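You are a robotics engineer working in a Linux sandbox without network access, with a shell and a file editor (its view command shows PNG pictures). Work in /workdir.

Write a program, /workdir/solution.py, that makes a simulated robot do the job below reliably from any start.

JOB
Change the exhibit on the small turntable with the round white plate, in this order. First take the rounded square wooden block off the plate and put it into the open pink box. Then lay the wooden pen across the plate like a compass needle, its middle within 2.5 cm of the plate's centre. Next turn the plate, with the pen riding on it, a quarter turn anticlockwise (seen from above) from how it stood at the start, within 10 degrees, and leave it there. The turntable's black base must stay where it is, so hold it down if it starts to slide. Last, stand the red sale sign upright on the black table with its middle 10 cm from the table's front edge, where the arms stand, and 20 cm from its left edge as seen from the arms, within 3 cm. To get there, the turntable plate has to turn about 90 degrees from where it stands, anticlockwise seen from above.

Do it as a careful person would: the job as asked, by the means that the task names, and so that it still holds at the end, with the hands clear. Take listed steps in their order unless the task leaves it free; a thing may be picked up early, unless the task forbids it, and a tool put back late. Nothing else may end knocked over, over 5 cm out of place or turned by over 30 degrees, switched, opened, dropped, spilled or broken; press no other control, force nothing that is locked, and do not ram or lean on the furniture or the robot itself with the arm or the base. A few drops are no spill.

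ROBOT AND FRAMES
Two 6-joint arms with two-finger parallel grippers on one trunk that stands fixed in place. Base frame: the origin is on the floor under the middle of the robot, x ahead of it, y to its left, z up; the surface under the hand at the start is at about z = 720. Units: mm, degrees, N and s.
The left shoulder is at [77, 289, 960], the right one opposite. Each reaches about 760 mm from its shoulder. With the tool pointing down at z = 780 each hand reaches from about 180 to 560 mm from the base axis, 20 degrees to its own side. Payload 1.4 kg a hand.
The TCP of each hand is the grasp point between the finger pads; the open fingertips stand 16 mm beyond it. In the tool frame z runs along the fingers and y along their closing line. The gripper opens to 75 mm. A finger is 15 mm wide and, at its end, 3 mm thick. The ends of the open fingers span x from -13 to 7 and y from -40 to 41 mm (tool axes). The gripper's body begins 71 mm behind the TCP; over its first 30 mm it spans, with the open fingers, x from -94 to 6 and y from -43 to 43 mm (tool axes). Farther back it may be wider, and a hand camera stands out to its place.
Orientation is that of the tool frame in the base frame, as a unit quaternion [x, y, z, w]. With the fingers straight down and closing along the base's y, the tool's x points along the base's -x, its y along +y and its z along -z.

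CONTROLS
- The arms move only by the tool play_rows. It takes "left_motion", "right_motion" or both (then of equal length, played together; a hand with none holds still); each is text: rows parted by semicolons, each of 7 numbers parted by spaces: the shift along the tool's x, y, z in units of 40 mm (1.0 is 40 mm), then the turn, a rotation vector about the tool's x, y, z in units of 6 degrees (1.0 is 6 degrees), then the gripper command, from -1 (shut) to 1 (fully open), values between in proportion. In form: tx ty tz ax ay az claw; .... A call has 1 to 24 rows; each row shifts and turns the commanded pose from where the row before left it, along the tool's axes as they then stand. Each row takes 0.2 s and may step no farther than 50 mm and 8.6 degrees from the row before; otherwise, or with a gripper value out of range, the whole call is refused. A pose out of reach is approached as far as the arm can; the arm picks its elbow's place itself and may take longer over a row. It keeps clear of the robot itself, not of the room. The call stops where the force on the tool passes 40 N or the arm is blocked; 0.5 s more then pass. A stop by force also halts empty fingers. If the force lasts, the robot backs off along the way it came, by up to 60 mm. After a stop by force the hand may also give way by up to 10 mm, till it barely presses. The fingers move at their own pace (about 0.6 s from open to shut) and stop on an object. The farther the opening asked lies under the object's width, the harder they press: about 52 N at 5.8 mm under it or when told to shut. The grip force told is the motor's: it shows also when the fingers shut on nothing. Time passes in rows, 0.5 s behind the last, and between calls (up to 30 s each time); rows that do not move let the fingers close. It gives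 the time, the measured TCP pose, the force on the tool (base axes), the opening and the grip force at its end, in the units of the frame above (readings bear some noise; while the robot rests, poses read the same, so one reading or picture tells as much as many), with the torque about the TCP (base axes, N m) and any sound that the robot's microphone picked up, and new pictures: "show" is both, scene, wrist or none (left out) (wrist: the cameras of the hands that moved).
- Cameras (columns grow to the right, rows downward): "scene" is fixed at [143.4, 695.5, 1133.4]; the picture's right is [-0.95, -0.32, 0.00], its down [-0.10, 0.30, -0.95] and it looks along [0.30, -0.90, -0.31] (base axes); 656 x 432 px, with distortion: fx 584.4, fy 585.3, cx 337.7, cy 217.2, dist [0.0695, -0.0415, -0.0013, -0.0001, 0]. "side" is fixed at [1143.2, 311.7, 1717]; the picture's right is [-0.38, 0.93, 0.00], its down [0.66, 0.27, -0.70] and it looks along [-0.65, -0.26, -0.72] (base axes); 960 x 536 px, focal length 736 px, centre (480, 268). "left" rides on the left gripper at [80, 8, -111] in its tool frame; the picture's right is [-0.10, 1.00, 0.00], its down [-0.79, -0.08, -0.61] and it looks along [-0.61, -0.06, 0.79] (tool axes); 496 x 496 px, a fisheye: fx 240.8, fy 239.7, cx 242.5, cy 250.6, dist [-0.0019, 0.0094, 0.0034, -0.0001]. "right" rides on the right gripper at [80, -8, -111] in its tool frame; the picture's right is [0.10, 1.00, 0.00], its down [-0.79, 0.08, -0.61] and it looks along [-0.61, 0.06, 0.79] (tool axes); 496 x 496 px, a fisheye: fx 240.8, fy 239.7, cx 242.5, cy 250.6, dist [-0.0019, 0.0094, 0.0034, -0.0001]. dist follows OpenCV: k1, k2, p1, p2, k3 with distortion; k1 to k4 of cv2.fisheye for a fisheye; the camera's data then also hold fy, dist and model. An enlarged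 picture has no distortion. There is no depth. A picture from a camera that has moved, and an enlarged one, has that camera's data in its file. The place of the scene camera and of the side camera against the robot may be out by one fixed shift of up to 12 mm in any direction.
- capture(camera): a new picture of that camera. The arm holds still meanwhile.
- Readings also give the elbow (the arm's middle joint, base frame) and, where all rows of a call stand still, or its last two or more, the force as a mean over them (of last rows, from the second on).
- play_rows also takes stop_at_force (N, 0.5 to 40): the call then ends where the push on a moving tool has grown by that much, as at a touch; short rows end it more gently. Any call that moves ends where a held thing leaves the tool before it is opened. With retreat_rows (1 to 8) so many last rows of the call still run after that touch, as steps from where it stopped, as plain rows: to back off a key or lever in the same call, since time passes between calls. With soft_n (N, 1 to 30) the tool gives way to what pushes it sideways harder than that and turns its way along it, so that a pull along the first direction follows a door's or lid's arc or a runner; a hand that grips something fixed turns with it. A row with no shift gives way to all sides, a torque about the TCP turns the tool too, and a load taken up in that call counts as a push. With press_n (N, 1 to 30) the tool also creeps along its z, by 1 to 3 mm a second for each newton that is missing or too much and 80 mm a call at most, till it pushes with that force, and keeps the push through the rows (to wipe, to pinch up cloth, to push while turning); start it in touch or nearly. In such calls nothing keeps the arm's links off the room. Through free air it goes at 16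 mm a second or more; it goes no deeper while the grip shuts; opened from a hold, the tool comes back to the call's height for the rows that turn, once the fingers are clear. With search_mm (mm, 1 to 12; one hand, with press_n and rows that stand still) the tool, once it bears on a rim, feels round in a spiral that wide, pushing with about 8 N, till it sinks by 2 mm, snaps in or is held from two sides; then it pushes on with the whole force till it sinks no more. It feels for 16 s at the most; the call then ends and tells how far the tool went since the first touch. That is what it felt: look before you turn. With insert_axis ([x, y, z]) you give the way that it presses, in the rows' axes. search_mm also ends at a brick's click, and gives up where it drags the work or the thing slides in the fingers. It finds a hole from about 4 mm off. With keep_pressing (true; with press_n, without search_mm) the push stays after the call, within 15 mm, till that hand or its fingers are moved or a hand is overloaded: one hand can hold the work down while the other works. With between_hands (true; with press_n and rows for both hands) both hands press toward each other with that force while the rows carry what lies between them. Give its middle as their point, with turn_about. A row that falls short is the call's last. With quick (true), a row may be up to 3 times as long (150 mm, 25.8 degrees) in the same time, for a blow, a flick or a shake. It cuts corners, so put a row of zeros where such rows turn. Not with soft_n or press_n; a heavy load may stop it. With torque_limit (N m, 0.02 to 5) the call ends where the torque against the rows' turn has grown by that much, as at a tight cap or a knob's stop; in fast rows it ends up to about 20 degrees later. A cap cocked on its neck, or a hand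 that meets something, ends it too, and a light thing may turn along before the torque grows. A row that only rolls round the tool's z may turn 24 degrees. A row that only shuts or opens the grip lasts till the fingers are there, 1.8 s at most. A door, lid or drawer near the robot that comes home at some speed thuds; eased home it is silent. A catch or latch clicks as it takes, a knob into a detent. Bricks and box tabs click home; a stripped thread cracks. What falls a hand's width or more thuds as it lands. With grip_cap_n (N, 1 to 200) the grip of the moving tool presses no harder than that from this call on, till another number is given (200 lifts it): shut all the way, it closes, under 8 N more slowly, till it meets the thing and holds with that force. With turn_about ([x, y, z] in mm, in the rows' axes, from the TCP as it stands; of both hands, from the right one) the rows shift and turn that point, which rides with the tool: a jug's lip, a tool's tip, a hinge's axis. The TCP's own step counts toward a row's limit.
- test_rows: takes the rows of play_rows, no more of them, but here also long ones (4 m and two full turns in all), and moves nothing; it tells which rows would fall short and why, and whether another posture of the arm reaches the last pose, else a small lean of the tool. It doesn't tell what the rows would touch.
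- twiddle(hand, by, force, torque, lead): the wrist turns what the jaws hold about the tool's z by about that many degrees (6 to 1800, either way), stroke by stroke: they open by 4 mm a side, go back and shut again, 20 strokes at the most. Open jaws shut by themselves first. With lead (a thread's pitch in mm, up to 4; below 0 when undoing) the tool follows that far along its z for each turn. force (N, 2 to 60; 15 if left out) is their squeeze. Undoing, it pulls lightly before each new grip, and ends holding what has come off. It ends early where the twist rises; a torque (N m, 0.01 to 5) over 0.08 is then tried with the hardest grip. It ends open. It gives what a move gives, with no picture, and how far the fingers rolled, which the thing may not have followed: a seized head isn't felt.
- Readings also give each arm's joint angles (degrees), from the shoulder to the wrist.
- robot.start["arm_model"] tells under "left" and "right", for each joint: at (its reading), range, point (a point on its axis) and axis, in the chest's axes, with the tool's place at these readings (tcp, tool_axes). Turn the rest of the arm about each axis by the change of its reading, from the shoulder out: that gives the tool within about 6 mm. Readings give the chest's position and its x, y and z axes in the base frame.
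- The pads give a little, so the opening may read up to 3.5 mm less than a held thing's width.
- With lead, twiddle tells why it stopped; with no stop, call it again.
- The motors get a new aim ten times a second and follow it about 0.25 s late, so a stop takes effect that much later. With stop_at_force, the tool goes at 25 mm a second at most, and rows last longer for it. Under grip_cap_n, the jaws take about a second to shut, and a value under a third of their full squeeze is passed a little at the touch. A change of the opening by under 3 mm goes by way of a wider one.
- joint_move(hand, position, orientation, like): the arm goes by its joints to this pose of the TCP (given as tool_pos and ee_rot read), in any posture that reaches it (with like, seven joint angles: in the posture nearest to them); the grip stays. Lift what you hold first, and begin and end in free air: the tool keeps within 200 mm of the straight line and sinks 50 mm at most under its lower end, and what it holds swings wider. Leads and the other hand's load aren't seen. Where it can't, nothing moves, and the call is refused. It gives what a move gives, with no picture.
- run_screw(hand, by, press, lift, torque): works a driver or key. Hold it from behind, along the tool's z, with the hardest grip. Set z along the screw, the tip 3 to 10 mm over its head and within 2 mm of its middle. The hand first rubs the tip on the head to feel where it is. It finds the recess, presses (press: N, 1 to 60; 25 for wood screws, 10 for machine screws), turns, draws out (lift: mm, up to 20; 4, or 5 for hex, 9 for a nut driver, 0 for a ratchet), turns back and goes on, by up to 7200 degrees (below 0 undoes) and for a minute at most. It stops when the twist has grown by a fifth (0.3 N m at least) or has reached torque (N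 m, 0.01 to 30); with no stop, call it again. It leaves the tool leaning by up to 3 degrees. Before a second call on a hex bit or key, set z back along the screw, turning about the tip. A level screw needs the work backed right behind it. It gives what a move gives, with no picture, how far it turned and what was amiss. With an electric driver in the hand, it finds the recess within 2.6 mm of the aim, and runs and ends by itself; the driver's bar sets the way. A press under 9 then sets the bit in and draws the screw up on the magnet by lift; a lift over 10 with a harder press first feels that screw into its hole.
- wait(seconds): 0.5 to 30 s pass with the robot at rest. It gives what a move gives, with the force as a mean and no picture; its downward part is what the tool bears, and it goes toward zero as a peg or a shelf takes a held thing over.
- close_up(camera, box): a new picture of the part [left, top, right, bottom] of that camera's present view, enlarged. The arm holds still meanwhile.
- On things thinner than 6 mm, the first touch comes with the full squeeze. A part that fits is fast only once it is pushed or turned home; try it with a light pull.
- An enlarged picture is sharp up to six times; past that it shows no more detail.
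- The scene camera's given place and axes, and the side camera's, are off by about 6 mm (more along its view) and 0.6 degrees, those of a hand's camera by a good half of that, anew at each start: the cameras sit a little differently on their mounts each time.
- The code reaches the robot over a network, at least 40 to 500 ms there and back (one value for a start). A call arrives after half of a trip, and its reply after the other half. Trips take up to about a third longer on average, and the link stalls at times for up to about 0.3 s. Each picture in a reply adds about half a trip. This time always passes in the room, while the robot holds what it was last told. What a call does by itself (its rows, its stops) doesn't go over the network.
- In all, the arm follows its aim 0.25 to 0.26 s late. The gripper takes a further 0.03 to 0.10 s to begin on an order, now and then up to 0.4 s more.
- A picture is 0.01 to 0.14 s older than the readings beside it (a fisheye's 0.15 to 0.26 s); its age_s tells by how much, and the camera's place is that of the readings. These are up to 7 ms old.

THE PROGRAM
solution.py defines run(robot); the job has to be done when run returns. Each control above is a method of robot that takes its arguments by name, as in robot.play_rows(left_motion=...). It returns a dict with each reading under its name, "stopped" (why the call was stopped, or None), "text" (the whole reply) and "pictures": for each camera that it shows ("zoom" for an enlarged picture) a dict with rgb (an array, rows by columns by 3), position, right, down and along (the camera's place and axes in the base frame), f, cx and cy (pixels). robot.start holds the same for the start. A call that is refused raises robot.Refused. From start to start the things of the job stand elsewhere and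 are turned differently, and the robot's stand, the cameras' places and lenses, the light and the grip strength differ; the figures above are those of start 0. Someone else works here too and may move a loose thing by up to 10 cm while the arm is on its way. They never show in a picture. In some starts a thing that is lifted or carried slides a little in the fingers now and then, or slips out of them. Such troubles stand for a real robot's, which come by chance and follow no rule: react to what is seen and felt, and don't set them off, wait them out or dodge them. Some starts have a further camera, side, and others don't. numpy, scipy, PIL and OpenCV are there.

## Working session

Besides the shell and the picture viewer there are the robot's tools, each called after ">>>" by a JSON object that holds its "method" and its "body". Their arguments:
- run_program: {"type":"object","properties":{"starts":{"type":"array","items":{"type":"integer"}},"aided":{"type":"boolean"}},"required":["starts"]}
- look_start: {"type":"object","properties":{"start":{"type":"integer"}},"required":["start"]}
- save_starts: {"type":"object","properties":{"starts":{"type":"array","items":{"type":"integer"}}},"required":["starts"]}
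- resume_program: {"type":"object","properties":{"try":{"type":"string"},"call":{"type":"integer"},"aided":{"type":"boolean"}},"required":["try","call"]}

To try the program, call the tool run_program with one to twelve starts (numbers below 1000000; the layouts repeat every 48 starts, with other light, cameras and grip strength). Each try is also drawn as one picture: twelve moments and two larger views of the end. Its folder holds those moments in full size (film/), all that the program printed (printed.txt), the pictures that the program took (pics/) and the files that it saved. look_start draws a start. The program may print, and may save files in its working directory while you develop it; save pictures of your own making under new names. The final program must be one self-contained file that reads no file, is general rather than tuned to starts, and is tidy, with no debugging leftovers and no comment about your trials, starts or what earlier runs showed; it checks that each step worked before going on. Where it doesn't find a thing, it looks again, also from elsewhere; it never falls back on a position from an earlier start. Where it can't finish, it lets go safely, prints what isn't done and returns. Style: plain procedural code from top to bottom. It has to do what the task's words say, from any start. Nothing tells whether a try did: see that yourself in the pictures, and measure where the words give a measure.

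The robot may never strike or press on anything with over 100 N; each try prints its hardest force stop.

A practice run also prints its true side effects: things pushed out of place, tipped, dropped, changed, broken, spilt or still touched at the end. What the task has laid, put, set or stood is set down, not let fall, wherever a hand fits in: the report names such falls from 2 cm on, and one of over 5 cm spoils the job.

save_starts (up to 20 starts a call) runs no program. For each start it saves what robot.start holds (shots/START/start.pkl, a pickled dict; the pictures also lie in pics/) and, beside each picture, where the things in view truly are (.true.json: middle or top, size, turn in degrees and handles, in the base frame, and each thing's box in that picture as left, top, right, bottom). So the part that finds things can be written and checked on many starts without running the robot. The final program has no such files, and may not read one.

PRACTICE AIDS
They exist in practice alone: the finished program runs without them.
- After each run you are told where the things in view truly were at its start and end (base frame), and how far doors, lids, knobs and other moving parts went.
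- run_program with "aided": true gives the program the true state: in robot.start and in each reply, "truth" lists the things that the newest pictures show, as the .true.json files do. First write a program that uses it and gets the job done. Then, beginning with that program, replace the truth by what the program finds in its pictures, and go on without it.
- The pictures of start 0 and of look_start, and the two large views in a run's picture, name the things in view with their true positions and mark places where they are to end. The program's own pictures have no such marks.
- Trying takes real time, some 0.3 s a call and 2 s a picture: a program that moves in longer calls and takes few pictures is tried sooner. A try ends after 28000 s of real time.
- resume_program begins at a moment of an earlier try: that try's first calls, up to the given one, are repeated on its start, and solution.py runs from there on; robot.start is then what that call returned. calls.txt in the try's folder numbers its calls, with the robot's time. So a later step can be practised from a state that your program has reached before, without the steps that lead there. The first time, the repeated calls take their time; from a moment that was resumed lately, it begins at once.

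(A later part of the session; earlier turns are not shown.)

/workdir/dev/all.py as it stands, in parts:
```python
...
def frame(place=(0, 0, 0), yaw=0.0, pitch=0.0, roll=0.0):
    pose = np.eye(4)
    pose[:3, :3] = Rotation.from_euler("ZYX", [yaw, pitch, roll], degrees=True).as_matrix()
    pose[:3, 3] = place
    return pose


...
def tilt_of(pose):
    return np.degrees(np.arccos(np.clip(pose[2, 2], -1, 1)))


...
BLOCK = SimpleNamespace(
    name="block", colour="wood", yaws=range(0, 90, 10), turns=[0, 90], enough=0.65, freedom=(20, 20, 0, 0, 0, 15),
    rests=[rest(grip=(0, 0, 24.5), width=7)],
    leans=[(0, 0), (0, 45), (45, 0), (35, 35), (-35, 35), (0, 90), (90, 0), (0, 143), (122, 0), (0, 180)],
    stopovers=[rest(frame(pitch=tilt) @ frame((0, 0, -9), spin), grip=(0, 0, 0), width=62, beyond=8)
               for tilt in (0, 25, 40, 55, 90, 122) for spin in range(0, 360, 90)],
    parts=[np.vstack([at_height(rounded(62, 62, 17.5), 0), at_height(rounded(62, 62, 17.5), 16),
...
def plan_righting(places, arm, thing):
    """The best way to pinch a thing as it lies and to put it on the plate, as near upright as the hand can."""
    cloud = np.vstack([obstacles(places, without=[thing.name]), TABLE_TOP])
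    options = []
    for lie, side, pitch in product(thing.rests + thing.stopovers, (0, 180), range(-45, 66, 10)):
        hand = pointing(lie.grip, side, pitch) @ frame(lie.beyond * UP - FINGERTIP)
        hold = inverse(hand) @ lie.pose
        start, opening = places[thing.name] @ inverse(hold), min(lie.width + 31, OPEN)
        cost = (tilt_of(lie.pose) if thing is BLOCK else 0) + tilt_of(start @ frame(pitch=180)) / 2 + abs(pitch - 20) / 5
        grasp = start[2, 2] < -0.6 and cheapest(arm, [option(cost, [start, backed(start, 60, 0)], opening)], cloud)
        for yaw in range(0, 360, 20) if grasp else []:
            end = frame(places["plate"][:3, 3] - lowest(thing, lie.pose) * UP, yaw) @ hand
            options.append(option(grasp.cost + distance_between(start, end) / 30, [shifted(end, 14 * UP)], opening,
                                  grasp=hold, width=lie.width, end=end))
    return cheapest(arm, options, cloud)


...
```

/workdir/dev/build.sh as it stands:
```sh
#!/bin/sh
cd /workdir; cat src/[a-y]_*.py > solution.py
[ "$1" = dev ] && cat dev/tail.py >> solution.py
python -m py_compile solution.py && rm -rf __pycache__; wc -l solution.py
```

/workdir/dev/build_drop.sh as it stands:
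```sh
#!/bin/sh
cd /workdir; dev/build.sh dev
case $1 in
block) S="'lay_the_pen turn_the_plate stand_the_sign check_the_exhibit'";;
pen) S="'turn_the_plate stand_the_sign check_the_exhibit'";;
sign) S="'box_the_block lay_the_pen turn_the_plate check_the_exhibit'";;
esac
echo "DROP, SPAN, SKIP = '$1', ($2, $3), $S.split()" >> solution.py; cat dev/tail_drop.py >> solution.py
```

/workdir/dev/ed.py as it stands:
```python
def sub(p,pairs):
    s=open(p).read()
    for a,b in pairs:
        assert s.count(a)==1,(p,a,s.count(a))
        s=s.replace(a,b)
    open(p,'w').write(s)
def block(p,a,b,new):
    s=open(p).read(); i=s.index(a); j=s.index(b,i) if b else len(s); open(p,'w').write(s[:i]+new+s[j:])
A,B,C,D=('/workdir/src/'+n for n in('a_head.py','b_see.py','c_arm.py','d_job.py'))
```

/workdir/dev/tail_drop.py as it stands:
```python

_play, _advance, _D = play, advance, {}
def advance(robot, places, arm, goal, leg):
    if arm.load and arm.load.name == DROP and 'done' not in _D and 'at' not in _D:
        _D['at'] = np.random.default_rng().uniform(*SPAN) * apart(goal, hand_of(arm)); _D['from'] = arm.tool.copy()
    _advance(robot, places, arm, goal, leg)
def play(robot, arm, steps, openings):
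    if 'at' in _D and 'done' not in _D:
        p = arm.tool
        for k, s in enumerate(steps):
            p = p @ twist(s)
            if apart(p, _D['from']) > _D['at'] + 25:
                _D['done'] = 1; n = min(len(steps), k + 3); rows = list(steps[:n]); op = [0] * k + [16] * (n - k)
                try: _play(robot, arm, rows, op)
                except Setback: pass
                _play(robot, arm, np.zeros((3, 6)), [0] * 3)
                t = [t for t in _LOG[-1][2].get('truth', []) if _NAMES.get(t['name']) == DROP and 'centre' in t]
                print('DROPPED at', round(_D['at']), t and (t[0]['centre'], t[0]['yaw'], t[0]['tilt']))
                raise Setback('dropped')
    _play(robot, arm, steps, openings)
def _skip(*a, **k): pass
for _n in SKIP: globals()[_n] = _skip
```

```bash
cd /workdir; python3 - <<'EOF'
exec(open('dev/ed.py').read())
sub(A,[('''width=62, beyond=8)
               for tilt in (0, 25, 40, 55, 90, 122) for spin in range(0, 360, 90)],''','''width=62, beyond=beyond)
               for tilt in (0, 25, 40, 55, 90, 122) for spin in range(0, 360, 90) for beyond in (8, 0)],''')])
sub(D,[('''        cost = (tilt_of(lie.pose) if thing is BLOCK else 0) + tilt_of(start @ frame(pitch=180)) / 2 + abs(pitch - 20) / 5
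''','''        cost = (180 - tilt_of(start)) / 2 + abs(pitch - 20) / 5 + 4 * (8 - lie.beyond)
        cost += tilt_of(lie.pose) if thing is BLOCK else 0
''')])
EOF
OMP_NUM_THREADS=1 python3 dev/t_tum.py 026_start14[2358] 026_start151 | cut -c10-; dev/build_drop.sh block 0.3 0.8
```

```text
142 TRUE [422.0, -126.0, 751.0] y68.0 t90 cpu 5 | q0.56 z48/50/45 y-20 t90 NO PLAN
143 TRUE [290.0, -344.0, 750.0] y49.0 t122 cpu 6 | q0.93 z45/42/44 y47 t121 plan 134 w62 lean 21 -> tilt 55 lean 45 cpu 0
145 TRUE [376.0, -246.0, 738.0] y69.0 t143 cpu 6 | q0.94 z35/32/39 y67 t143 plan 166 w62 lean 8 -> tilt 90 lean 45 cpu 0
148 TRUE [281.0, -341.0, 743.0] y58.0 t180 cpu 6 | q0.89 z39/38/39 y150 t177 plan 179 w62 lean 1 -> tilt 122 lean 55 cpu 0
151 TRUE [356.0, -142.0, 746.0] y33.0 t122 cpu 6 | q0.83 z42/44/43 y121 t121 plan 202 w62 lean 24 -> tilt 90 lean 55 cpu 0
1380 solution.py
```

>>> {"method": "resume_program", "body": {"try": "026_start142", "call": 35, "aided": true}}

```text
start 142: the program ran to its end; ended at 407 s after 165 calls; force stops 0; side effects: none; picture: runs/027_start142/film.png
truly, at the start (base frame, mm): wooden soap bar middle [430.0, -10.0, 782.0], turned -90.0 degrees; gift box top [382.0, -197.0, 724.0], turned -16.0 degrees; wooden pen middle [338.0, 178.0, 741.0], turned 0.0 degrees; show turntable top top [430.0, 0.0, 762.0], turned -90.0 degrees; turntable plate middle [430.0, 0.0, 758.0], turned to 0.0 degrees (shut 0.0, open 360.0); sale sign middle [648.0, 206.0, 805.0], turned -90.0 degrees; display table front strip top [355.0, -250.0, 720.0], turned -90.0 degrees; show turntable middle [411.0, 0.0, 736.0], turned -90.0 degrees; turntable key middle [318.0, 0.0, 745.0], slid to -0.0 (shut 0.0, open 3.0); gift box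 middle [382.0, -197.0, 746.0], turned -16.0 degrees
truly, at the end (base frame, mm): wooden soap bar middle [379.0, -206.0, 743.0], turned -173.0 degrees; gift box top [380.0, -204.0, 724.0], turned -16.0 degrees; wooden pen middle [338.0, 178.0, 741.0], turned 0.0 degrees; show turntable top top [430.0, 0.0, 762.0], turned -91.0 degrees; turntable plate middle [430.0, 0.0, 758.0], turned to -1.2 degrees (shut 0.0, open 360.0); sale sign middle [648.0, 206.0, 805.0], turned -90.0 degrees; display table front strip top [355.0, -250.0, 720.0], turned -90.0 degrees; show turntable middle [411.0, 0.0, 736.0], turned -90.0 degrees; gift box middle [380.0, -204.0, 746.0], turned -16.0 degrees; near case latch middle [683.0, -274.0, 888.0], turned to 176.0 degrees (shut 0.0, open 176.0); turntable key middle [318.0, 0.0, 745.0], slid to -0.0 (shut 0.0, open 3.0); near stay arm middle [538.0, -644.0, 982.0], turned to -0.0 degrees (shut -4.0, open 175.0); wooden perfume bottle middle [656.0, -604.0, 928.0], turned 92.0 degrees
truly, parts that move: turntable plate turns from 0 (shut) to 360 (open) degrees: 0 at the start, -1.2 to 3.1 on the way, -1.2 at the end; turntable key slides from 0 (shut) to 3 (open) mm: -0 at the start, -0 to -0 on the way, -0 at the end; near case latch turns from 0 (shut) to 176 (open) degrees: 176 at the start, 176 to 176 on the way, 176 at the end; near stay arm turns from -4 (shut) to 175 (open) degrees: -0 at the start, -0 to -0 on the way, -0 at the end; near stay link turns from 0 (shut) to 178 (open) degrees: -0 at the start, -0 to -0 on the way, -0 at the end
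setback: the block isn't to be seen where it is needed
study q0.58 [ 412. -117.  747.] y44 t85 TRUE ([422.0, -126.0, 751.0], 68.0, 90)
  plan cost 152 width 62 grasp lean 5, release tilt 25 lean 65
study q1.09 [427.  -4. 777.] y-38 t1 TRUE ([434.0, -11.0, 782.0], 138.0, 0)
DROPPED at 84 ([404.0, -130.0, 751.0], 164.0, 90)
setback: dropped
study q0.72 [ 411. -120.  744.] y167 t90 TRUE ([404.0, -130.0, 751.0], 164.0, 90)
  plan cost 123 width 62 grasp lean 30, release tilt 25 lean 35
study q1.08 [423.  18. 777.] y-125 t2 TRUE ([421.0, -2.0, 782.0], -128.0, 0)
done
calls 165 pictures 56 cpu 56
```

>>> {"method": "run_program", "body": {"starts": [154,155,156,157,158,159,160,161,162,163,164,165], "aided": true}}

```text
start 154: the program ran to its end; ended at 248 s after 138 calls; force stops 0; side effects: none; picture: runs/028_start154/film.png
truly, at the start (base frame, mm): wooden soap bar middle [430.0, -10.0, 782.0], turned -90.0 degrees; gift box top [363.0, -225.0, 724.0], turned 159.0 degrees; wooden pen middle [474.0, 145.0, 741.0], turned 0.0 degrees; show turntable top top [430.0, 0.0, 762.0], turned -90.0 degrees; turntable plate middle [430.0, 0.0, 758.0], turned to 0.0 degrees (shut 0.0, open 360.0); sale sign middle [719.0, 94.0, 805.0], turned -90.0 degrees; display table front strip top [355.0, -250.0, 720.0], turned -90.0 degrees; show turntable middle [411.0, 0.0, 736.0], turned -90.0 degrees; turntable key middle [318.0, 0.0, 745.0], slid to -0.0 (shut 0.0, open 3.0); gift box middle [363.0, -225.0, 746.0], turned 159.0 degrees
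truly, at the end (base frame, mm): wooden soap bar middle [361.0, -228.0, 743.0], turned -178.0 degrees; gift box top [363.0, -225.0, 724.0], turned 159.0 degrees; wooden pen middle [474.0, 145.0, 741.0], turned 0.0 degrees; show turntable top top [430.0, 0.0, 762.0], turned -88.0 degrees; turntable plate middle [430.0, 0.0, 758.0], turned to 2.0 degrees (shut 0.0, open 360.0); sale sign middle [719.0, 94.0, 805.0], turned -90.0 degrees; display table front strip top [355.0, -250.0, 720.0], turned -90.0 degrees; show turntable middle [411.0, 0.0, 736.0], turned -90.0 degrees; gift box middle [363.0, -225.0, 746.0], turned 159.0 degrees; near case latch middle [683.0, -274.0, 888.0], turned to 176.0 degrees (shut 0.0, open 176.0); turntable key middle [318.0, 0.0, 745.0], slid to -0.0 (shut 0.0, open 3.0); near stay arm middle [538.0, -644.0, 982.0], turned to -0.0 degrees (shut -4.0, open 175.0)
truly, parts that move: turntable plate turns from 0 (shut) to 360 (open) degrees: 0 at the start, 0 to 2.4 on the way, 2 at the end; turntable key slides from 0 (shut) to 3 (open) mm: -0 at the start, -0 to -0 on the way, -0 at the end; near case latch turns from 0 (shut) to 176 (open) degrees: 176 at the start, 176 to 176 on the way, 176 at the end; near stay arm turns from -4 (shut) to 175 (open) degrees: -0 at the start, -0 to -0 on the way, -0 at the end
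DROPPED at 203 ([406.0, -134.0, 751.0], 79.0, 90)
setback: dropped
study q0.93 [ 407. -133.  745.] y-147 t90 TRUE ([406.0, -134.0, 751.0], 79.0, 90)
  plan cost 103 width 62 grasp lean 1, release tilt 25 lean 65
study q1.08 [417.   6. 776.] y-58 t2 TRUE ([419.0, -2.0, 782.0], -62.0, 0)
done
calls 138 pictures 48 cpu 44

start 155: the program ran to its end; ended at 115 s after 60 calls; force stops 0; side effects: none; picture: runs/028_start155/film.png
truly, at the start (base frame, mm): wooden soap bar middle [430.0, -60.0, 782.0], turned -90.0 degrees; gift box top [442.0, -230.0, 724.0], turned -176.0 degrees; wooden pen middle [486.0, 221.0, 741.0], turned 0.0 degrees; show turntable top top [430.0, -50.0, 762.0], turned -90.0 degrees; turntable plate middle [430.0, -50.0, 758.0], turned to 0.0 degrees (shut 0.0, open 360.0); sale sign middle [670.0, 161.0, 805.0], turned -90.0 degrees; display table front strip top [355.0, -300.0, 720.0], turned -90.0 degrees; show turntable middle [411.0, -50.0, 736.0], turned -90.0 degrees; gift box middle [442.0, -230.0, 746.0], turned -176.0 degrees; turntable key middle [318.0, -50.0, 745.0], slid to -0.0 (shut 0.0, open 3.0); near case latch middle [683.0, -324.0, 888.0], turned to 176.0 degrees (shut 0.0, open 176.0)
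truly, at the end (base frame, mm): wooden soap bar middle [443.0, -233.0, 743.0], turned -177.0 degrees; gift box top [442.0, -231.0, 724.0], turned -176.0 degrees; wooden pen middle [486.0, 221.0, 741.0], turned 0.0 degrees; show turntable top top [430.0, -50.0, 762.0], turned -88.0 degrees; turntable plate middle [430.0, -50.0, 758.0], turned to 2.2 degrees (shut 0.0, open 360.0); sale sign middle [670.0, 161.0, 805.0], turned -90.0 degrees; display table front strip top [355.0, -300.0, 720.0], turned -90.0 degrees; show turntable middle [411.0, -50.0, 736.0], turned -90.0 degrees; gift box middle [442.0, -231.0, 746.0], turned -176.0 degrees; turntable key middle [318.0, -50.0, 745.0], slid to -0.0 (shut 0.0, open 3.0); near case latch middle [683.0, -324.0, 888.0], turned to 176.0 degrees (shut 0.0, open 176.0); near stay arm middle [538.0, -694.0, 982.0], turned to -0.0 degrees (shut -4.0, open 175.0)
truly, parts that move: turntable plate turns from 0 (shut) to 360 (open) degrees: 0 at the start, -0.1 to 2.2 on the way, 2.2 at the end; turntable key slides from 0 (shut) to 3 (open) mm: -0 at the start, -0 to -0 on the way, -0 at the end; near case latch turns from 0 (shut) to 176 (open) degrees: 176 at the start, 176 to 176 on the way, 176 at the end; near stay arm turns from -4 (shut) to 175 (open) degrees: -0 at the start, -0 to -0 on the way, -0 at the end
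DROPPED at 55 ([433.0, -136.0, 782.0], -130.0, 0)
setback: dropped
study q1.07 [ 438. -144.  777.] y51 t1 TRUE ([433.0, -136.0, 782.0], -130.0, 0)
done
calls 60 pictures 19 cpu 19

start 156: the program ran to its end; ended at 213 s after 111 calls; force stops 0; side effects: none; picture: runs/028_start156/film.png
truly, at the start (base frame, mm): wooden soap bar middle [430.0, -60.0, 782.0], turned -90.0 degrees; gift box top [313.0, -284.0, 724.0], turned -88.0 degrees; wooden pen middle [333.0, 181.0, 741.0], turned 0.0 degrees; show turntable top top [430.0, -50.0, 762.0], turned -90.0 degrees; turntable plate middle [430.0, -50.0, 758.0], turned to 0.0 degrees (shut 0.0, open 360.0); sale sign middle [579.0, 38.0, 805.0], turned -90.0 degrees; display table front strip top [355.0, -300.0, 720.0], turned -90.0 degrees; show turntable middle [411.0, -50.0, 736.0], turned -90.0 degrees; turntable key middle [318.0, -50.0, 745.0], slid to -0.0 (shut 0.0, open 3.0); gift box middle [313.0, -284.0, 746.0], turned -88.0 degrees; near case latch middle [683.0, -324.0, 888.0], turned to 176.0 degrees (shut 0.0, open 176.0)
truly, at the end (base frame, mm): wooden soap bar middle [310.0, -287.0, 743.0], turned 179.0 degrees; gift box top [313.0, -284.0, 724.0], turned -87.0 degrees; wooden pen middle [333.0, 181.0, 741.0], turned 0.0 degrees; show turntable top top [430.0, -50.0, 762.0], turned -90.0 degrees; turntable plate middle [430.0, -50.0, 758.0], turned to -0.5 degrees (shut 0.0, open 360.0); sale sign middle [579.0, 38.0, 805.0], turned -90.0 degrees; display table front strip top [355.0, -300.0, 720.0], turned -90.0 degrees; show turntable middle [411.0, -50.0, 736.0], turned -90.0 degrees; gift box middle [313.0, -284.0, 746.0], turned -87.0 degrees; turntable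 key middle [318.0, -50.0, 745.0], slid to -0.0 (shut 0.0, open 3.0); near case latch middle [683.0, -324.0, 888.0], turned to 176.0 degrees (shut 0.0, open 176.0); near stay arm middle [538.0, -694.0, 982.0], turned to -0.0 degrees (shut -4.0, open 175.0)
truly, parts that move: turntable plate turns from 0 (shut) to 360 (open) degrees: 0 at the start, -0.5 to 0.3 on the way, -0.5 at the end; turntable key slides from 0 (shut) to 3 (open) mm: -0 at the start, -0 to -0 on the way, -0 at the end; near case latch turns from 0 (shut) to 176 (open) degrees: 176 at the start, 176 to 176 on the way, 176 at the end; near stay arm turns from -4 (shut) to 175 (open) degrees: -0 at the start, -0 to -0 on the way, -0 at the end
DROPPED at 141 ([353.0, -200.0, 791.0], -146.0, 0)
setback: dropped
study q1.08 [ 348. -200.  790.] y-144 t0 TRUE ([353.0, -200.0, 791.0], -146.0, 0)
  plan cost 24 width 62 grasp lean 5, release tilt 0 lean 5
study q1.07 [417. -43. 778.] y31 t2 TRUE ([421.0, -45.0, 782.0], -152.0, 0)
setback: the fingers missed the block
study q1.07 [395. -48. 778.] y-150 t2 TRUE ([392.0, -54.0, 782.0], -152.0, 0)
done
calls 111 pictures 34 cpu 53

start 157: the program ran to its end; ended at 250 s after 116 calls; force stops 0; side effects: soap tipped; picture: runs/028_start157/film.png
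truly, at the start (base frame, mm): wooden soap bar middle [430.0, -110.0, 782.0], turned -90.0 degrees; gift box top [408.0, -314.0, 724.0], turned 78.0 degrees; wooden pen middle [349.0, 183.0, 741.0], turned 0.0 degrees; show turntable top top [430.0, -100.0, 762.0], turned -90.0 degrees; turntable plate middle [430.0, -100.0, 758.0], turned to 0.0 degrees (shut 0.0, open 360.0); sale sign middle [603.0, 53.0, 805.0], turned -90.0 degrees; display table front strip top [355.0, -350.0, 720.0], turned -90.0 degrees; show turntable middle [411.0, -100.0, 736.0], turned -90.0 degrees; turntable key middle [318.0, -100.0, 745.0], slid to -0.0 (shut 0.0, open 3.0); gift box middle [408.0, -314.0, 746.0], turned 78.0 degrees; near case latch middle [683.0, -374.0, 888.0], turned to 176.0 degrees (shut 0.0, open 176.0)
truly, at the end (base frame, mm): wooden soap bar middle [420.0, -250.0, 765.0], turned -160.0 degrees; gift box top [408.0, -314.0, 724.0], turned 78.0 degrees; wooden pen middle [349.0, 183.0, 741.0], turned 0.0 degrees; show turntable top top [430.0, -100.0, 762.0], turned -90.0 degrees; turntable plate middle [430.0, -100.0, 758.0], turned to 0.3 degrees (shut 0.0, open 360.0); sale sign middle [603.0, 53.0, 805.0], turned -90.0 degrees; display table front strip top [355.0, -350.0, 720.0], turned -90.0 degrees; show turntable middle [411.0, -100.0, 736.0], turned -90.0 degrees; gift box middle [408.0, -314.0, 746.0], turned 78.0 degrees; turntable key middle [318.0, -100.0, 745.0], slid to -0.0 (shut 0.0, open 3.0); near case latch middle [683.0, -374.0, 888.0], turned to 176.0 degrees (shut 0.0, open 176.0)
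truly, parts that move: turntable plate turns from 0 (shut) to 360 (open) degrees: 0 at the start, 0 to 0.3 on the way, 0.3 at the end; turntable key slides from 0 (shut) to 3 (open) mm: -0 at the start, -0 to -0 on the way, -0 at the end; near case latch turns from 0 (shut) to 176 (open) degrees: 176 at the start, 176 to 176 on the way, 176 at the end
DROPPED at 125 ([420.0, -250.0, 765.0], -160.0, 56)
setback: dropped
study q1.02 [ 413. -245.  762.] y17 t57 TRUE ([420.0, -250.0, 765.0], -160.0, 56)
  plan cost 98 width 7 grasp lean 40, release tilt 0 lean 25
setback: the right arm was stopped: stopped in row 3 (right hand): the arm was blocked (forearm on something outside); the commanded pose is now the measured one
study q1.05 [ 415. -244.  763.] y17 t57 TRUE ([420.0, -250.0, 765.0], -160.0, 56)
  plan cost 84 width 7 grasp lean 41, release tilt 0 lean 25
setback: the right arm was stopped: stopped in row 3 (right hand): the arm was blocked (forearm on something outside); the commanded pose is now the measured one
study q1.01 [ 424. -247.  761.] y-163 t57 TRUE ([420.0, -250.0, 765.0], -160.0, 56)
  plan cost 109 width 7 grasp lean 40, release tilt 0 lean 25
setback: the right arm was stopped: stopped in row 5 (right hand): the arm was blocked; the commanded pose is now the measured one
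study q1.01 [ 424. -247.  761.] y-162 t56 TRUE ([420.0, -250.0, 765.0], -160.0, 56)
  plan cost 108 width 7 grasp lean 40, release tilt 0 lean 25
setback: the right arm was stopped: stopped in row 3 (right hand): the arm was blocked (forearm on something outside); the commanded pose is now the measured one
study q1.02 [ 424. -246.  762.] y17 t57 TRUE ([420.0, -250.0, 765.0], -160.0, 56)
  plan cost 106 width 7 grasp lean 40, release tilt 0 lean 25
setback: the right arm was stopped: stopped in row 5 (right hand): the arm was blocked; the commanded pose is now the measured one
not done: box the block,  skip,  skip,  skip,  skip
calls 116 pictures 35 cpu 66

start 158: the program ran to its end; ended at 288 s after 142 calls; force stops 0; side effects: none; picture: runs/028_start158/film.png
truly, at the start (base frame, mm): wooden soap bar middle [430.0, -60.0, 782.0], turned -90.0 degrees; gift box top [413.0, -389.0, 724.0], turned -103.0 degrees; wooden pen middle [341.0, 133.0, 741.0], turned 0.0 degrees; show turntable top top [430.0, -50.0, 762.0], turned -90.0 degrees; turntable plate middle [430.0, -50.0, 758.0], turned to 0.0 degrees (shut 0.0, open 360.0); sale sign middle [668.0, 180.0, 805.0], turned -90.0 degrees; display table front strip top [355.0, -300.0, 720.0], turned -90.0 degrees; show turntable middle [411.0, -50.0, 736.0], turned -90.0 degrees; turntable key middle [318.0, -50.0, 745.0], slid to -0.0 (shut 0.0, open 3.0); gift box middle [413.0, -389.0, 746.0], turned -103.0 degrees; near case latch middle [683.0, -324.0, 888.0], turned to 176.0 degrees (shut 0.0, open 176.0)
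truly, at the end (base frame, mm): wooden soap bar middle [414.0, -389.0, 743.0], turned 173.0 degrees; gift box top [415.0, -391.0, 724.0], turned -103.0 degrees; wooden pen middle [341.0, 133.0, 741.0], turned 0.0 degrees; show turntable top top [430.0, -50.0, 762.0], turned -91.0 degrees; turntable plate middle [430.0, -50.0, 758.0], turned to -1.4 degrees (shut 0.0, open 360.0); sale sign middle [668.0, 180.0, 805.0], turned -90.0 degrees; display table front strip top [355.0, -300.0, 720.0], turned -90.0 degrees; show turntable middle [411.0, -50.0, 736.0], turned -90.0 degrees; gift box middle [415.0, -391.0, 746.0], turned -103.0 degrees; turntable key middle [318.0, -50.0, 745.0], slid to -0.0 (shut 0.0, open 3.0); near case latch middle [683.0, -324.0, 888.0], turned to 176.0 degrees (shut 0.0, open 176.0); near stay arm middle [538.0, -694.0, 982.0], turned to -0.0 degrees (shut -4.0, open 175.0)
truly, parts that move: turntable plate turns from 0 (shut) to 360 (open) degrees: 0 at the start, -1.4 to 0.1 on the way, -1.4 at the end; turntable key slides from 0 (shut) to 3 (open) mm: -0 at the start, -0 to -0 on the way, -0 at the end; near case latch turns from 0 (shut) to 176 (open) degrees: 176 at the start, 176 to 176 on the way, 176 at the end; near stay arm turns from -4 (shut) to 175 (open) degrees: -0 at the start, -0 to -0 on the way, -0 at the end
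DROPPED at 243 ([401.0, -203.0, 738.0], 167.0, 143)
setback: dropped
setback: the fingers missed the block
study q0.95 [ 401. -197.  734.] y169 t143 TRUE ([398.0, -200.0, 738.0], 170.0, 143)
  plan cost 146 width 62 grasp lean 2, release tilt 90 lean 55
study q0.98 [439. -57. 787.] y170 t90 TRUE ([434.0, -47.0, 793.0], 170.0, 90)
  plan cost 64 width 62 grasp lean 1, release tilt 25 lean 65
study q1.09 [432. -56. 778.] y169 t1 TRUE ([430.0, -56.0, 782.0], 169.0, 0)
done
calls 142 pictures 43 cpu 46

start 159: the program ran to its end; ended at 101 s after 59 calls; force stops 0; side effects: none; picture: runs/028_start159/film.png
truly, at the start (base frame, mm): wooden soap bar middle [430.0, -60.0, 782.0], turned -90.0 degrees; gift box top [348.0, -297.0, 724.0], turned -134.0 degrees; wooden pen middle [471.0, 125.0, 741.0], turned 0.0 degrees; show turntable top top [430.0, -50.0, 762.0], turned -90.0 degrees; turntable plate middle [430.0, -50.0, 758.0], turned to 0.0 degrees (shut 0.0, open 360.0); sale sign middle [704.0, -64.0, 805.0], turned -90.0 degrees; display table front strip top [355.0, -300.0, 720.0], turned -90.0 degrees; show turntable middle [411.0, -50.0, 736.0], turned -90.0 degrees; turntable key middle [318.0, -50.0, 745.0], slid to -0.0 (shut 0.0, open 3.0); gift box middle [348.0, -297.0, 746.0], turned -134.0 degrees; near case latch middle [683.0, -324.0, 888.0], turned to 176.0 degrees (shut 0.0, open 176.0)
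truly, at the end (base frame, mm): wooden soap bar middle [346.0, -298.0, 743.0], turned -178.0 degrees; gift box top [348.0, -297.0, 724.0], turned -134.0 degrees; wooden pen middle [471.0, 125.0, 741.0], turned 0.0 degrees; show turntable top top [430.0, -50.0, 762.0], turned -90.0 degrees; turntable plate middle [430.0, -50.0, 758.0], turned to -0.0 degrees (shut 0.0, open 360.0); sale sign middle [704.0, -64.0, 805.0], turned -90.0 degrees; display table front strip top [355.0, -300.0, 720.0], turned -90.0 degrees; show turntable middle [411.0, -50.0, 736.0], turned -90.0 degrees; gift box middle [348.0, -297.0, 746.0], turned -134.0 degrees; turntable key middle [318.0, -50.0, 745.0], slid to -0.0 (shut 0.0, open 3.0); near case latch middle [683.0, -324.0, 888.0], turned to 176.0 degrees (shut 0.0, open 176.0); near stay arm middle [538.0, -694.0, 982.0], turned to -0.0 degrees (shut -4.0, open 175.0)
truly, parts that move: turntable plate turns from 0 (shut) to 360 (open) degrees: 0 at the start, 0 to 0 on the way, -0 at the end; turntable key slides from 0 (shut) to 3 (open) mm: -0 at the start, -0 to -0 on the way, -0 at the end; near case latch turns from 0 (shut) to 176 (open) degrees: 176 at the start, 176 to 176 on the way, 176 at the end; near stay arm turns from -4 (shut) to 175 (open) degrees: -0 at the start, -0 to -0 on the way, -0 at the end
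DROPPED at 178 ([356.0, -264.0, 743.0], -129.0, 0)
setback: dropped
study q1.02 [ 358. -263.  741.] y-131 t2 TRUE ([356.0, -264.0, 743.0], -129.0, 0)
done
calls 59 pictures 19 cpu 19

start 160: the program ran to its end; ended at 373 s after 204 calls; force stops 0; side effects: none; picture: runs/028_start160/film.png
truly, at the start (base frame, mm): wooden soap bar middle [430.0, -60.0, 782.0], turned -90.0 degrees; gift box top [387.0, -414.0, 724.0], turned 83.0 degrees; wooden pen middle [487.0, 151.0, 741.0], turned 0.0 degrees; show turntable top top [430.0, -50.0, 762.0], turned -90.0 degrees; turntable plate middle [430.0, -50.0, 758.0], turned to 0.0 degrees (shut 0.0, open 360.0); sale sign middle [651.0, 28.0, 805.0], turned -90.0 degrees; display table front strip top [355.0, -300.0, 720.0], turned -90.0 degrees; show turntable middle [411.0, -50.0, 736.0], turned -90.0 degrees; turntable key middle [318.0, -50.0, 745.0], slid to -0.0 (shut 0.0, open 3.0); gift box middle [387.0, -414.0, 746.0], turned 83.0 degrees; near case latch middle [683.0, -324.0, 888.0], turned to 176.0 degrees (shut 0.0, open 176.0)
truly, at the end (base frame, mm): wooden soap bar middle [383.0, -413.0, 743.0], turned 170.0 degrees; gift box top [387.0, -414.0, 724.0], turned 83.0 degrees; wooden pen middle [487.0, 151.0, 741.0], turned 0.0 degrees; show turntable top top [430.0, -50.0, 762.0], turned -90.0 degrees; turntable plate middle [430.0, -50.0, 758.0], turned to -0.3 degrees (shut 0.0, open 360.0); sale sign middle [651.0, 28.0, 805.0], turned -90.0 degrees; display table front strip top [355.0, -300.0, 720.0], turned -90.0 degrees; show turntable middle [411.0, -50.0, 736.0], turned -90.0 degrees; gift box middle [387.0, -414.0, 746.0], turned 83.0 degrees; turntable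 key middle [318.0, -50.0, 745.0], slid to -0.0 (shut 0.0, open 3.0); near case latch middle [683.0, -324.0, 888.0], turned to 176.0 degrees (shut 0.0, open 176.0); near stay arm middle [538.0, -694.0, 982.0], turned to -0.0 degrees (shut -4.0, open 175.0)
truly, parts that move: turntable plate turns from 0 (shut) to 360 (open) degrees: 0 at the start, -0.3 to 0 on the way, -0.3 at the end; turntable key slides from 0 (shut) to 3 (open) mm: -0 at the start, -0 to -0 on the way, -0 at the end; near case latch turns from 0 (shut) to 176 (open) degrees: 176 at the start, 176 to 176 on the way, 176 at the end; near stay arm turns from -4 (shut) to 175 (open) degrees: -0 at the start, -0 to -0 on the way, -0 at the end
DROPPED at 243 ([365.0, -207.0, 738.0], -130.0, 143)
setback: dropped
setback: the block doesn't stay in one place
study q0.96 [ 373. -212.  732.] y51 t142 TRUE ([365.0, -207.0, 738.0], -130.0, 143)
  plan cost 165 width 62 grasp lean 4, release tilt 90 lean 55
study q1.01 [427. -55. 788.] y-129 t90 TRUE ([430.0, -54.0, 793.0], -131.0, 90)
  plan cost 46 width 62 grasp lean 10, release tilt 25 lean 55
study q1.07 [424. -53. 778.] y51 t3 TRUE ([423.0, -52.0, 782.0], -131.0, 0)
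done
calls 204 pictures 78 cpu 64

start 161: the program ran to its end; ended at 186 s after 93 calls; force stops 0; side effects: none; picture: runs/028_start161/film.png
truly, at the start (base frame, mm): wooden soap bar middle [430.0, -60.0, 782.0], turned -90.0 degrees; gift box top [317.0, -342.0, 724.0], turned -72.0 degrees; wooden pen middle [494.0, 130.0, 741.0], turned 0.0 degrees; show turntable top top [430.0, -50.0, 762.0], turned -90.0 degrees; turntable plate middle [430.0, -50.0, 758.0], turned to 0.0 degrees (shut 0.0, open 360.0); sale sign middle [613.0, -75.0, 805.0], turned -90.0 degrees; display table front strip top [355.0, -300.0, 720.0], turned -90.0 degrees; show turntable middle [411.0, -50.0, 736.0], turned -90.0 degrees; turntable key middle [318.0, -50.0, 745.0], slid to -0.0 (shut 0.0, open 3.0); gift box middle [317.0, -342.0, 746.0], turned -72.0 degrees; near case latch middle [683.0, -324.0, 888.0], turned to 176.0 degrees (shut 0.0, open 176.0)
truly, at the end (base frame, mm): wooden soap bar middle [316.0, -345.0, 743.0], turned 175.0 degrees; gift box top [316.0, -343.0, 724.0], turned -72.0 degrees; wooden pen middle [494.0, 130.0, 741.0], turned 0.0 degrees; show turntable top top [430.0, -50.0, 762.0], turned -93.0 degrees; turntable plate middle [430.0, -50.0, 758.0], turned to -2.8 degrees (shut 0.0, open 360.0); sale sign middle [613.0, -75.0, 805.0], turned -90.0 degrees; display table front strip top [355.0, -300.0, 720.0], turned -90.0 degrees; show turntable middle [411.0, -50.0, 736.0], turned -90.0 degrees; gift box middle [316.0, -343.0, 746.0], turned -72.0 degrees; turntable key middle [318.0, -50.0, 745.0], slid to -0.0 (shut 0.0, open 3.0); near case latch middle [683.0, -324.0, 888.0], turned to 176.0 degrees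 (shut 0.0, open 176.0); near stay arm middle [538.0, -694.0, 982.0], turned to -0.0 degrees (shut -4.0, open 175.0)
truly, parts that move: turntable plate turns from 0 (shut) to 360 (open) degrees: 0 at the start, -2.8 to 0 on the way, -2.8 at the end; turntable key slides from 0 (shut) to 3 (open) mm: -0 at the start, -0 to -0 on the way, -0 at the end; near case latch turns from 0 (shut) to 176 (open) degrees: 176 at the start, 176 to 176 on the way, 176 at the end; near stay arm turns from -4 (shut) to 175 (open) degrees: -0 at the start, -0 to -0 on the way, -0 at the end
DROPPED at 177 ([386.0, -285.0, 756.0], -73.0, 68)
setback: dropped
study q1.00 [ 394. -273.  752.] y112 t69 TRUE ([386.0, -285.0, 756.0], -73.0, 68)
  plan cost 56 width 62 grasp lean 14, release tilt 0 lean 55
study q1.09 [413. -46. 779.] y-87 t3 TRUE ([425.0, -53.0, 782.0], -90.0, 0)
done
calls 93 pictures 26 cpu 36

start 162: the program ran to its end; ended at 150 s after 73 calls; force stops 0; side effects: none; picture: runs/028_start162/film.png
truly, at the start (base frame, mm): wooden soap bar middle [430.0, -110.0, 782.0], turned -90.0 degrees; gift box top [332.0, -276.0, 724.0], turned -171.0 degrees; wooden pen middle [483.0, 169.0, 741.0], turned 0.0 degrees; show turntable top top [430.0, -100.0, 762.0], turned -90.0 degrees; turntable plate middle [430.0, -100.0, 758.0], turned to 0.0 degrees (shut 0.0, open 360.0); sale sign middle [638.0, 51.0, 805.0], turned -90.0 degrees; display table front strip top [355.0, -350.0, 720.0], turned -90.0 degrees; show turntable middle [411.0, -100.0, 736.0], turned -90.0 degrees; turntable key middle [318.0, -100.0, 745.0], slid to -0.0 (shut 0.0, open 3.0); gift box middle [332.0, -276.0, 746.0], turned -171.0 degrees
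truly, at the end (base frame, mm): wooden soap bar middle [328.0, -276.0, 743.0], turned -178.0 degrees; gift box top [332.0, -276.0, 724.0], turned -171.0 degrees; wooden pen middle [483.0, 169.0, 741.0], turned 0.0 degrees; show turntable top top [430.0, -100.0, 762.0], turned -90.0 degrees; turntable plate middle [430.0, -100.0, 758.0], turned to -0.3 degrees (shut 0.0, open 360.0); sale sign middle [638.0, 51.0, 805.0], turned -90.0 degrees; display table front strip top [355.0, -350.0, 720.0], turned -90.0 degrees; show turntable middle [411.0, -100.0, 736.0], turned -90.0 degrees; gift box middle [332.0, -276.0, 746.0], turned -171.0 degrees; turntable key middle [318.0, -100.0, 745.0], slid to -0.0 (shut 0.0, open 3.0); near case latch middle [683.0, -374.0, 888.0], turned to 176.0 degrees (shut 0.0, open 176.0)
truly, parts that move: turntable plate turns from 0 (shut) to 360 (open) degrees: 0 at the start, -0.3 to 0 on the way, -0.3 at the end; turntable key slides from 0 (shut) to 3 (open) mm: -0 at the start, -0 to -0 on the way, -0 at the end; near case latch turns from 0 (shut) to 176 (open) degrees: 176 at the start, 176 to 176 on the way, 176 at the end
DROPPED at 139 ([358.0, -255.0, 743.0], -175.0, 0)
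setback: dropped
study q0.98 [ 357. -244.  740.] y5 t3 TRUE ([358.0, -255.0, 743.0], -175.0, 0)
done
calls 73 pictures 21 cpu 21

start 163: the program ran to its end; ended at 116 s after 60 calls; force stops 0; side effects: none; picture: runs/028_start163/film.png
truly, at the start (base frame, mm): wooden soap bar middle [430.0, -10.0, 782.0], turned -90.0 degrees; gift box top [439.0, -303.0, 724.0], turned -92.0 degrees; wooden pen middle [412.0, 140.0, 741.0], turned 0.0 degrees; show turntable top top [430.0, 0.0, 762.0], turned -90.0 degrees; turntable plate middle [430.0, 0.0, 758.0], turned to 0.0 degrees (shut 0.0, open 360.0); sale sign middle [569.0, 215.0, 805.0], turned -90.0 degrees; display table front strip top [355.0, -250.0, 720.0], turned -90.0 degrees; show turntable middle [411.0, 0.0, 736.0], turned -90.0 degrees; turntable key middle [318.0, 0.0, 745.0], slid to -0.0 (shut 0.0, open 3.0); near stay arm middle [538.0, -644.0, 982.0], turned to -0.0 degrees (shut -4.0, open 175.0); gift box middle [439.0, -303.0, 746.0], turned -92.0 degrees; wooden perfume bottle middle [656.0, -604.0, 928.0], turned 92.0 degrees; near stay link middle [541.0, -766.0, 1077.0], turned to -0.0 degrees (shut 0.0, open 178.0)
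truly, at the end (base frame, mm): wooden soap bar middle [434.0, -308.0, 743.0], turned -179.0 degrees; gift box top [439.0, -310.0, 724.0], turned -92.0 degrees; wooden pen middle [412.0, 140.0, 741.0], turned 0.0 degrees; show turntable top top [430.0, 0.0, 762.0], turned -90.0 degrees; turntable plate middle [430.0, 0.0, 758.0], turned to -0.4 degrees (shut 0.0, open 360.0); sale sign middle [569.0, 215.0, 805.0], turned -90.0 degrees; display table front strip top [355.0, -250.0, 720.0], turned -90.0 degrees; show turntable middle [411.0, 0.0, 736.0], turned -90.0 degrees; gift box middle [439.0, -310.0, 746.0], turned -92.0 degrees; near case latch middle [683.0, -274.0, 888.0], turned to 176.0 degrees (shut 0.0, open 176.0); turntable key middle [318.0, 0.0, 745.0], slid to -0.0 (shut 0.0, open 3.0); near stay arm middle [538.0, -644.0, 982.0], turned to -0.0 degrees (shut -4.0, open 175.0); wooden perfume bottle middle [656.0, -604.0, 928.0], turned 92.0 degrees; large wooden spanner middle [737.0, -468.0, 931.0], turned 1.0 degrees
truly, parts that move: turntable plate turns from 0 (shut) to 360 (open) degrees: 0 at the start, -0.4 to 0 on the way, -0.4 at the end; turntable key slides from 0 (shut) to 3 (open) mm: -0 at the start, -0 to -0 on the way, -0 at the end; near stay arm turns from -4 (shut) to 175 (open) degrees: -0 at the start, -0 to -0 on the way, -0 at the end; near stay link turns from 0 (shut) to 178 (open) degrees: -0 at the start, -0 to -0 on the way, -0 at the end; near case latch turns from 0 (shut) to 176 (open) degrees: 176 at the start, 176 to 176 on the way, 176 at the end
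DROPPED at 155 ([416.0, -175.0, 739.0], -162.0, 0)
setback: dropped
study q1.06 [ 430. -175.  736.] y-163 t1 TRUE ([416.0, -175.0, 739.0], -162.0, 0)
done
calls 60 pictures 21 cpu 22

start 164: the program ran to its end; ended at 110 s after 59 calls; force stops 0; side effects: none; picture: runs/028_start164/film.png
truly, at the start (base frame, mm): wooden soap bar middle [480.0, -110.0, 782.0], turned -90.0 degrees; gift box top [454.0, -396.0, 724.0], turned -62.0 degrees; wooden pen middle [402.0, 202.0, 741.0], turned 0.0 degrees; show turntable top top [480.0, -100.0, 762.0], turned -90.0 degrees; turntable plate middle [480.0, -100.0, 758.0], turned to 0.0 degrees (shut 0.0, open 360.0); sale sign middle [592.0, 112.0, 805.0], turned -90.0 degrees; display table front strip top [405.0, -350.0, 720.0], turned -90.0 degrees; show turntable middle [461.0, -100.0, 736.0], turned -90.0 degrees; turntable key middle [368.0, -100.0, 745.0], slid to -0.0 (shut 0.0, open 3.0); gift box middle [454.0, -396.0, 746.0], turned -62.0 degrees
truly, at the end (base frame, mm): wooden soap bar middle [452.0, -397.0, 743.0], turned -7.0 degrees; gift box top [454.0, -396.0, 724.0], turned -62.0 degrees; wooden pen middle [402.0, 202.0, 741.0], turned 0.0 degrees; show turntable top top [480.0, -100.0, 762.0], turned -91.0 degrees; turntable plate middle [480.0, -100.0, 758.0], turned to -0.8 degrees (shut 0.0, open 360.0); sale sign middle [592.0, 112.0, 805.0], turned -90.0 degrees; display table front strip top [405.0, -350.0, 720.0], turned -90.0 degrees; show turntable middle [461.0, -100.0, 736.0], turned -90.0 degrees; gift box middle [454.0, -396.0, 746.0], turned -62.0 degrees; turntable key middle [368.0, -100.0, 745.0], slid to -0.0 (shut 0.0, open 3.0); near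 case latch middle [733.0, -374.0, 888.0], turned to 176.0 degrees (shut 0.0, open 176.0)
truly, parts that move: turntable plate turns from 0 (shut) to 360 (open) degrees: 0 at the start, -0.8 to 0 on the way, -0.8 at the end; turntable key slides from 0 (shut) to 3 (open) mm: -0 at the start, -0 to -0 on the way, -0 at the end; near case latch turns from 0 (shut) to 176 (open) degrees: 176 at the start, 176 to 176 on the way, 176 at the end; near stay arm turns from -4 (shut) to 175 (open) degrees: -0 at the start, -0 to -0 on the way, -0 at the end
DROPPED at 167 ([364.0, -227.0, 739.0], 6.0, 0)
setback: dropped
study q1.03 [ 360. -226.  734.] y3 t1 TRUE ([364.0, -227.0, 739.0], 6.0, 0)
done
calls 59 pictures 19 cpu 21

start 165: the program ran to its end; ended at 125 s after 63 calls; force stops 0; side effects: none; picture: runs/028_start165/film.png
truly, at the start (base frame, mm): wooden soap bar middle [480.0, -10.0, 782.0], turned -90.0 degrees; gift box top [432.0, -315.0, 724.0], turned 83.0 degrees; wooden pen middle [516.0, 245.0, 741.0], turned 0.0 degrees; show turntable top top [480.0, 0.0, 762.0], turned -90.0 degrees; turntable plate middle [480.0, 0.0, 758.0], turned to 0.0 degrees (shut 0.0, open 360.0); sale sign middle [753.0, 179.0, 805.0], turned -90.0 degrees; display table front strip top [405.0, -250.0, 720.0], turned -90.0 degrees; show turntable middle [461.0, 0.0, 736.0], turned -90.0 degrees; turntable key middle [368.0, 0.0, 745.0], slid to -0.0 (shut 0.0, open 3.0); gift box middle [432.0, -315.0, 746.0], turned 83.0 degrees
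truly, at the end (base frame, mm): wooden soap bar middle [429.0, -316.0, 743.0], turned -180.0 degrees; gift box top [432.0, -315.0, 724.0], turned 83.0 degrees; wooden pen middle [516.0, 245.0, 741.0], turned 0.0 degrees; show turntable top top [480.0, 0.0, 762.0], turned -88.0 degrees; turntable plate middle [480.0, 0.0, 758.0], turned to 1.5 degrees (shut 0.0, open 360.0); sale sign middle [753.0, 179.0, 805.0], turned -90.0 degrees; display table front strip top [405.0, -250.0, 720.0], turned -90.0 degrees; show turntable middle [461.0, 0.0, 736.0], turned -90.0 degrees; gift box middle [432.0, -315.0, 746.0], turned 83.0 degrees; turntable key middle [368.0, 0.0, 745.0], slid to -0.0 (shut 0.0, open 3.0); near case latch middle [733.0, -274.0, 888.0], turned to 176.0 degrees (shut 0.0, open 176.0); near stay arm middle [588.0, -644.0, 982.0], turned to -0.0 degrees (shut -4.0, open 175.0)
truly, parts that move: turntable plate turns from 0 (shut) to 360 (open) degrees: 0 at the start, 0 to 1.6 on the way, 1.5 at the end; turntable key slides from 0 (shut) to 3 (open) mm: -0 at the start, -0 to -0 on the way, -0 at the end; near case latch turns from 0 (shut) to 176 (open) degrees: 176 at the start, 176 to 176 on the way, 176 at the end; near stay arm turns from -4 (shut) to 175 (open) degrees: -0 at the start, -0 to -0 on the way, -0 at the end
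DROPPED at 170 ([440.0, -176.0, 739.0], -140.0, 0)
setback: dropped
study q1.02 [ 440. -173.  736.] y-141 t6 TRUE ([440.0, -176.0, 739.0], -140.0, 0)
done
calls 63 pictures 19 cpu 19
```

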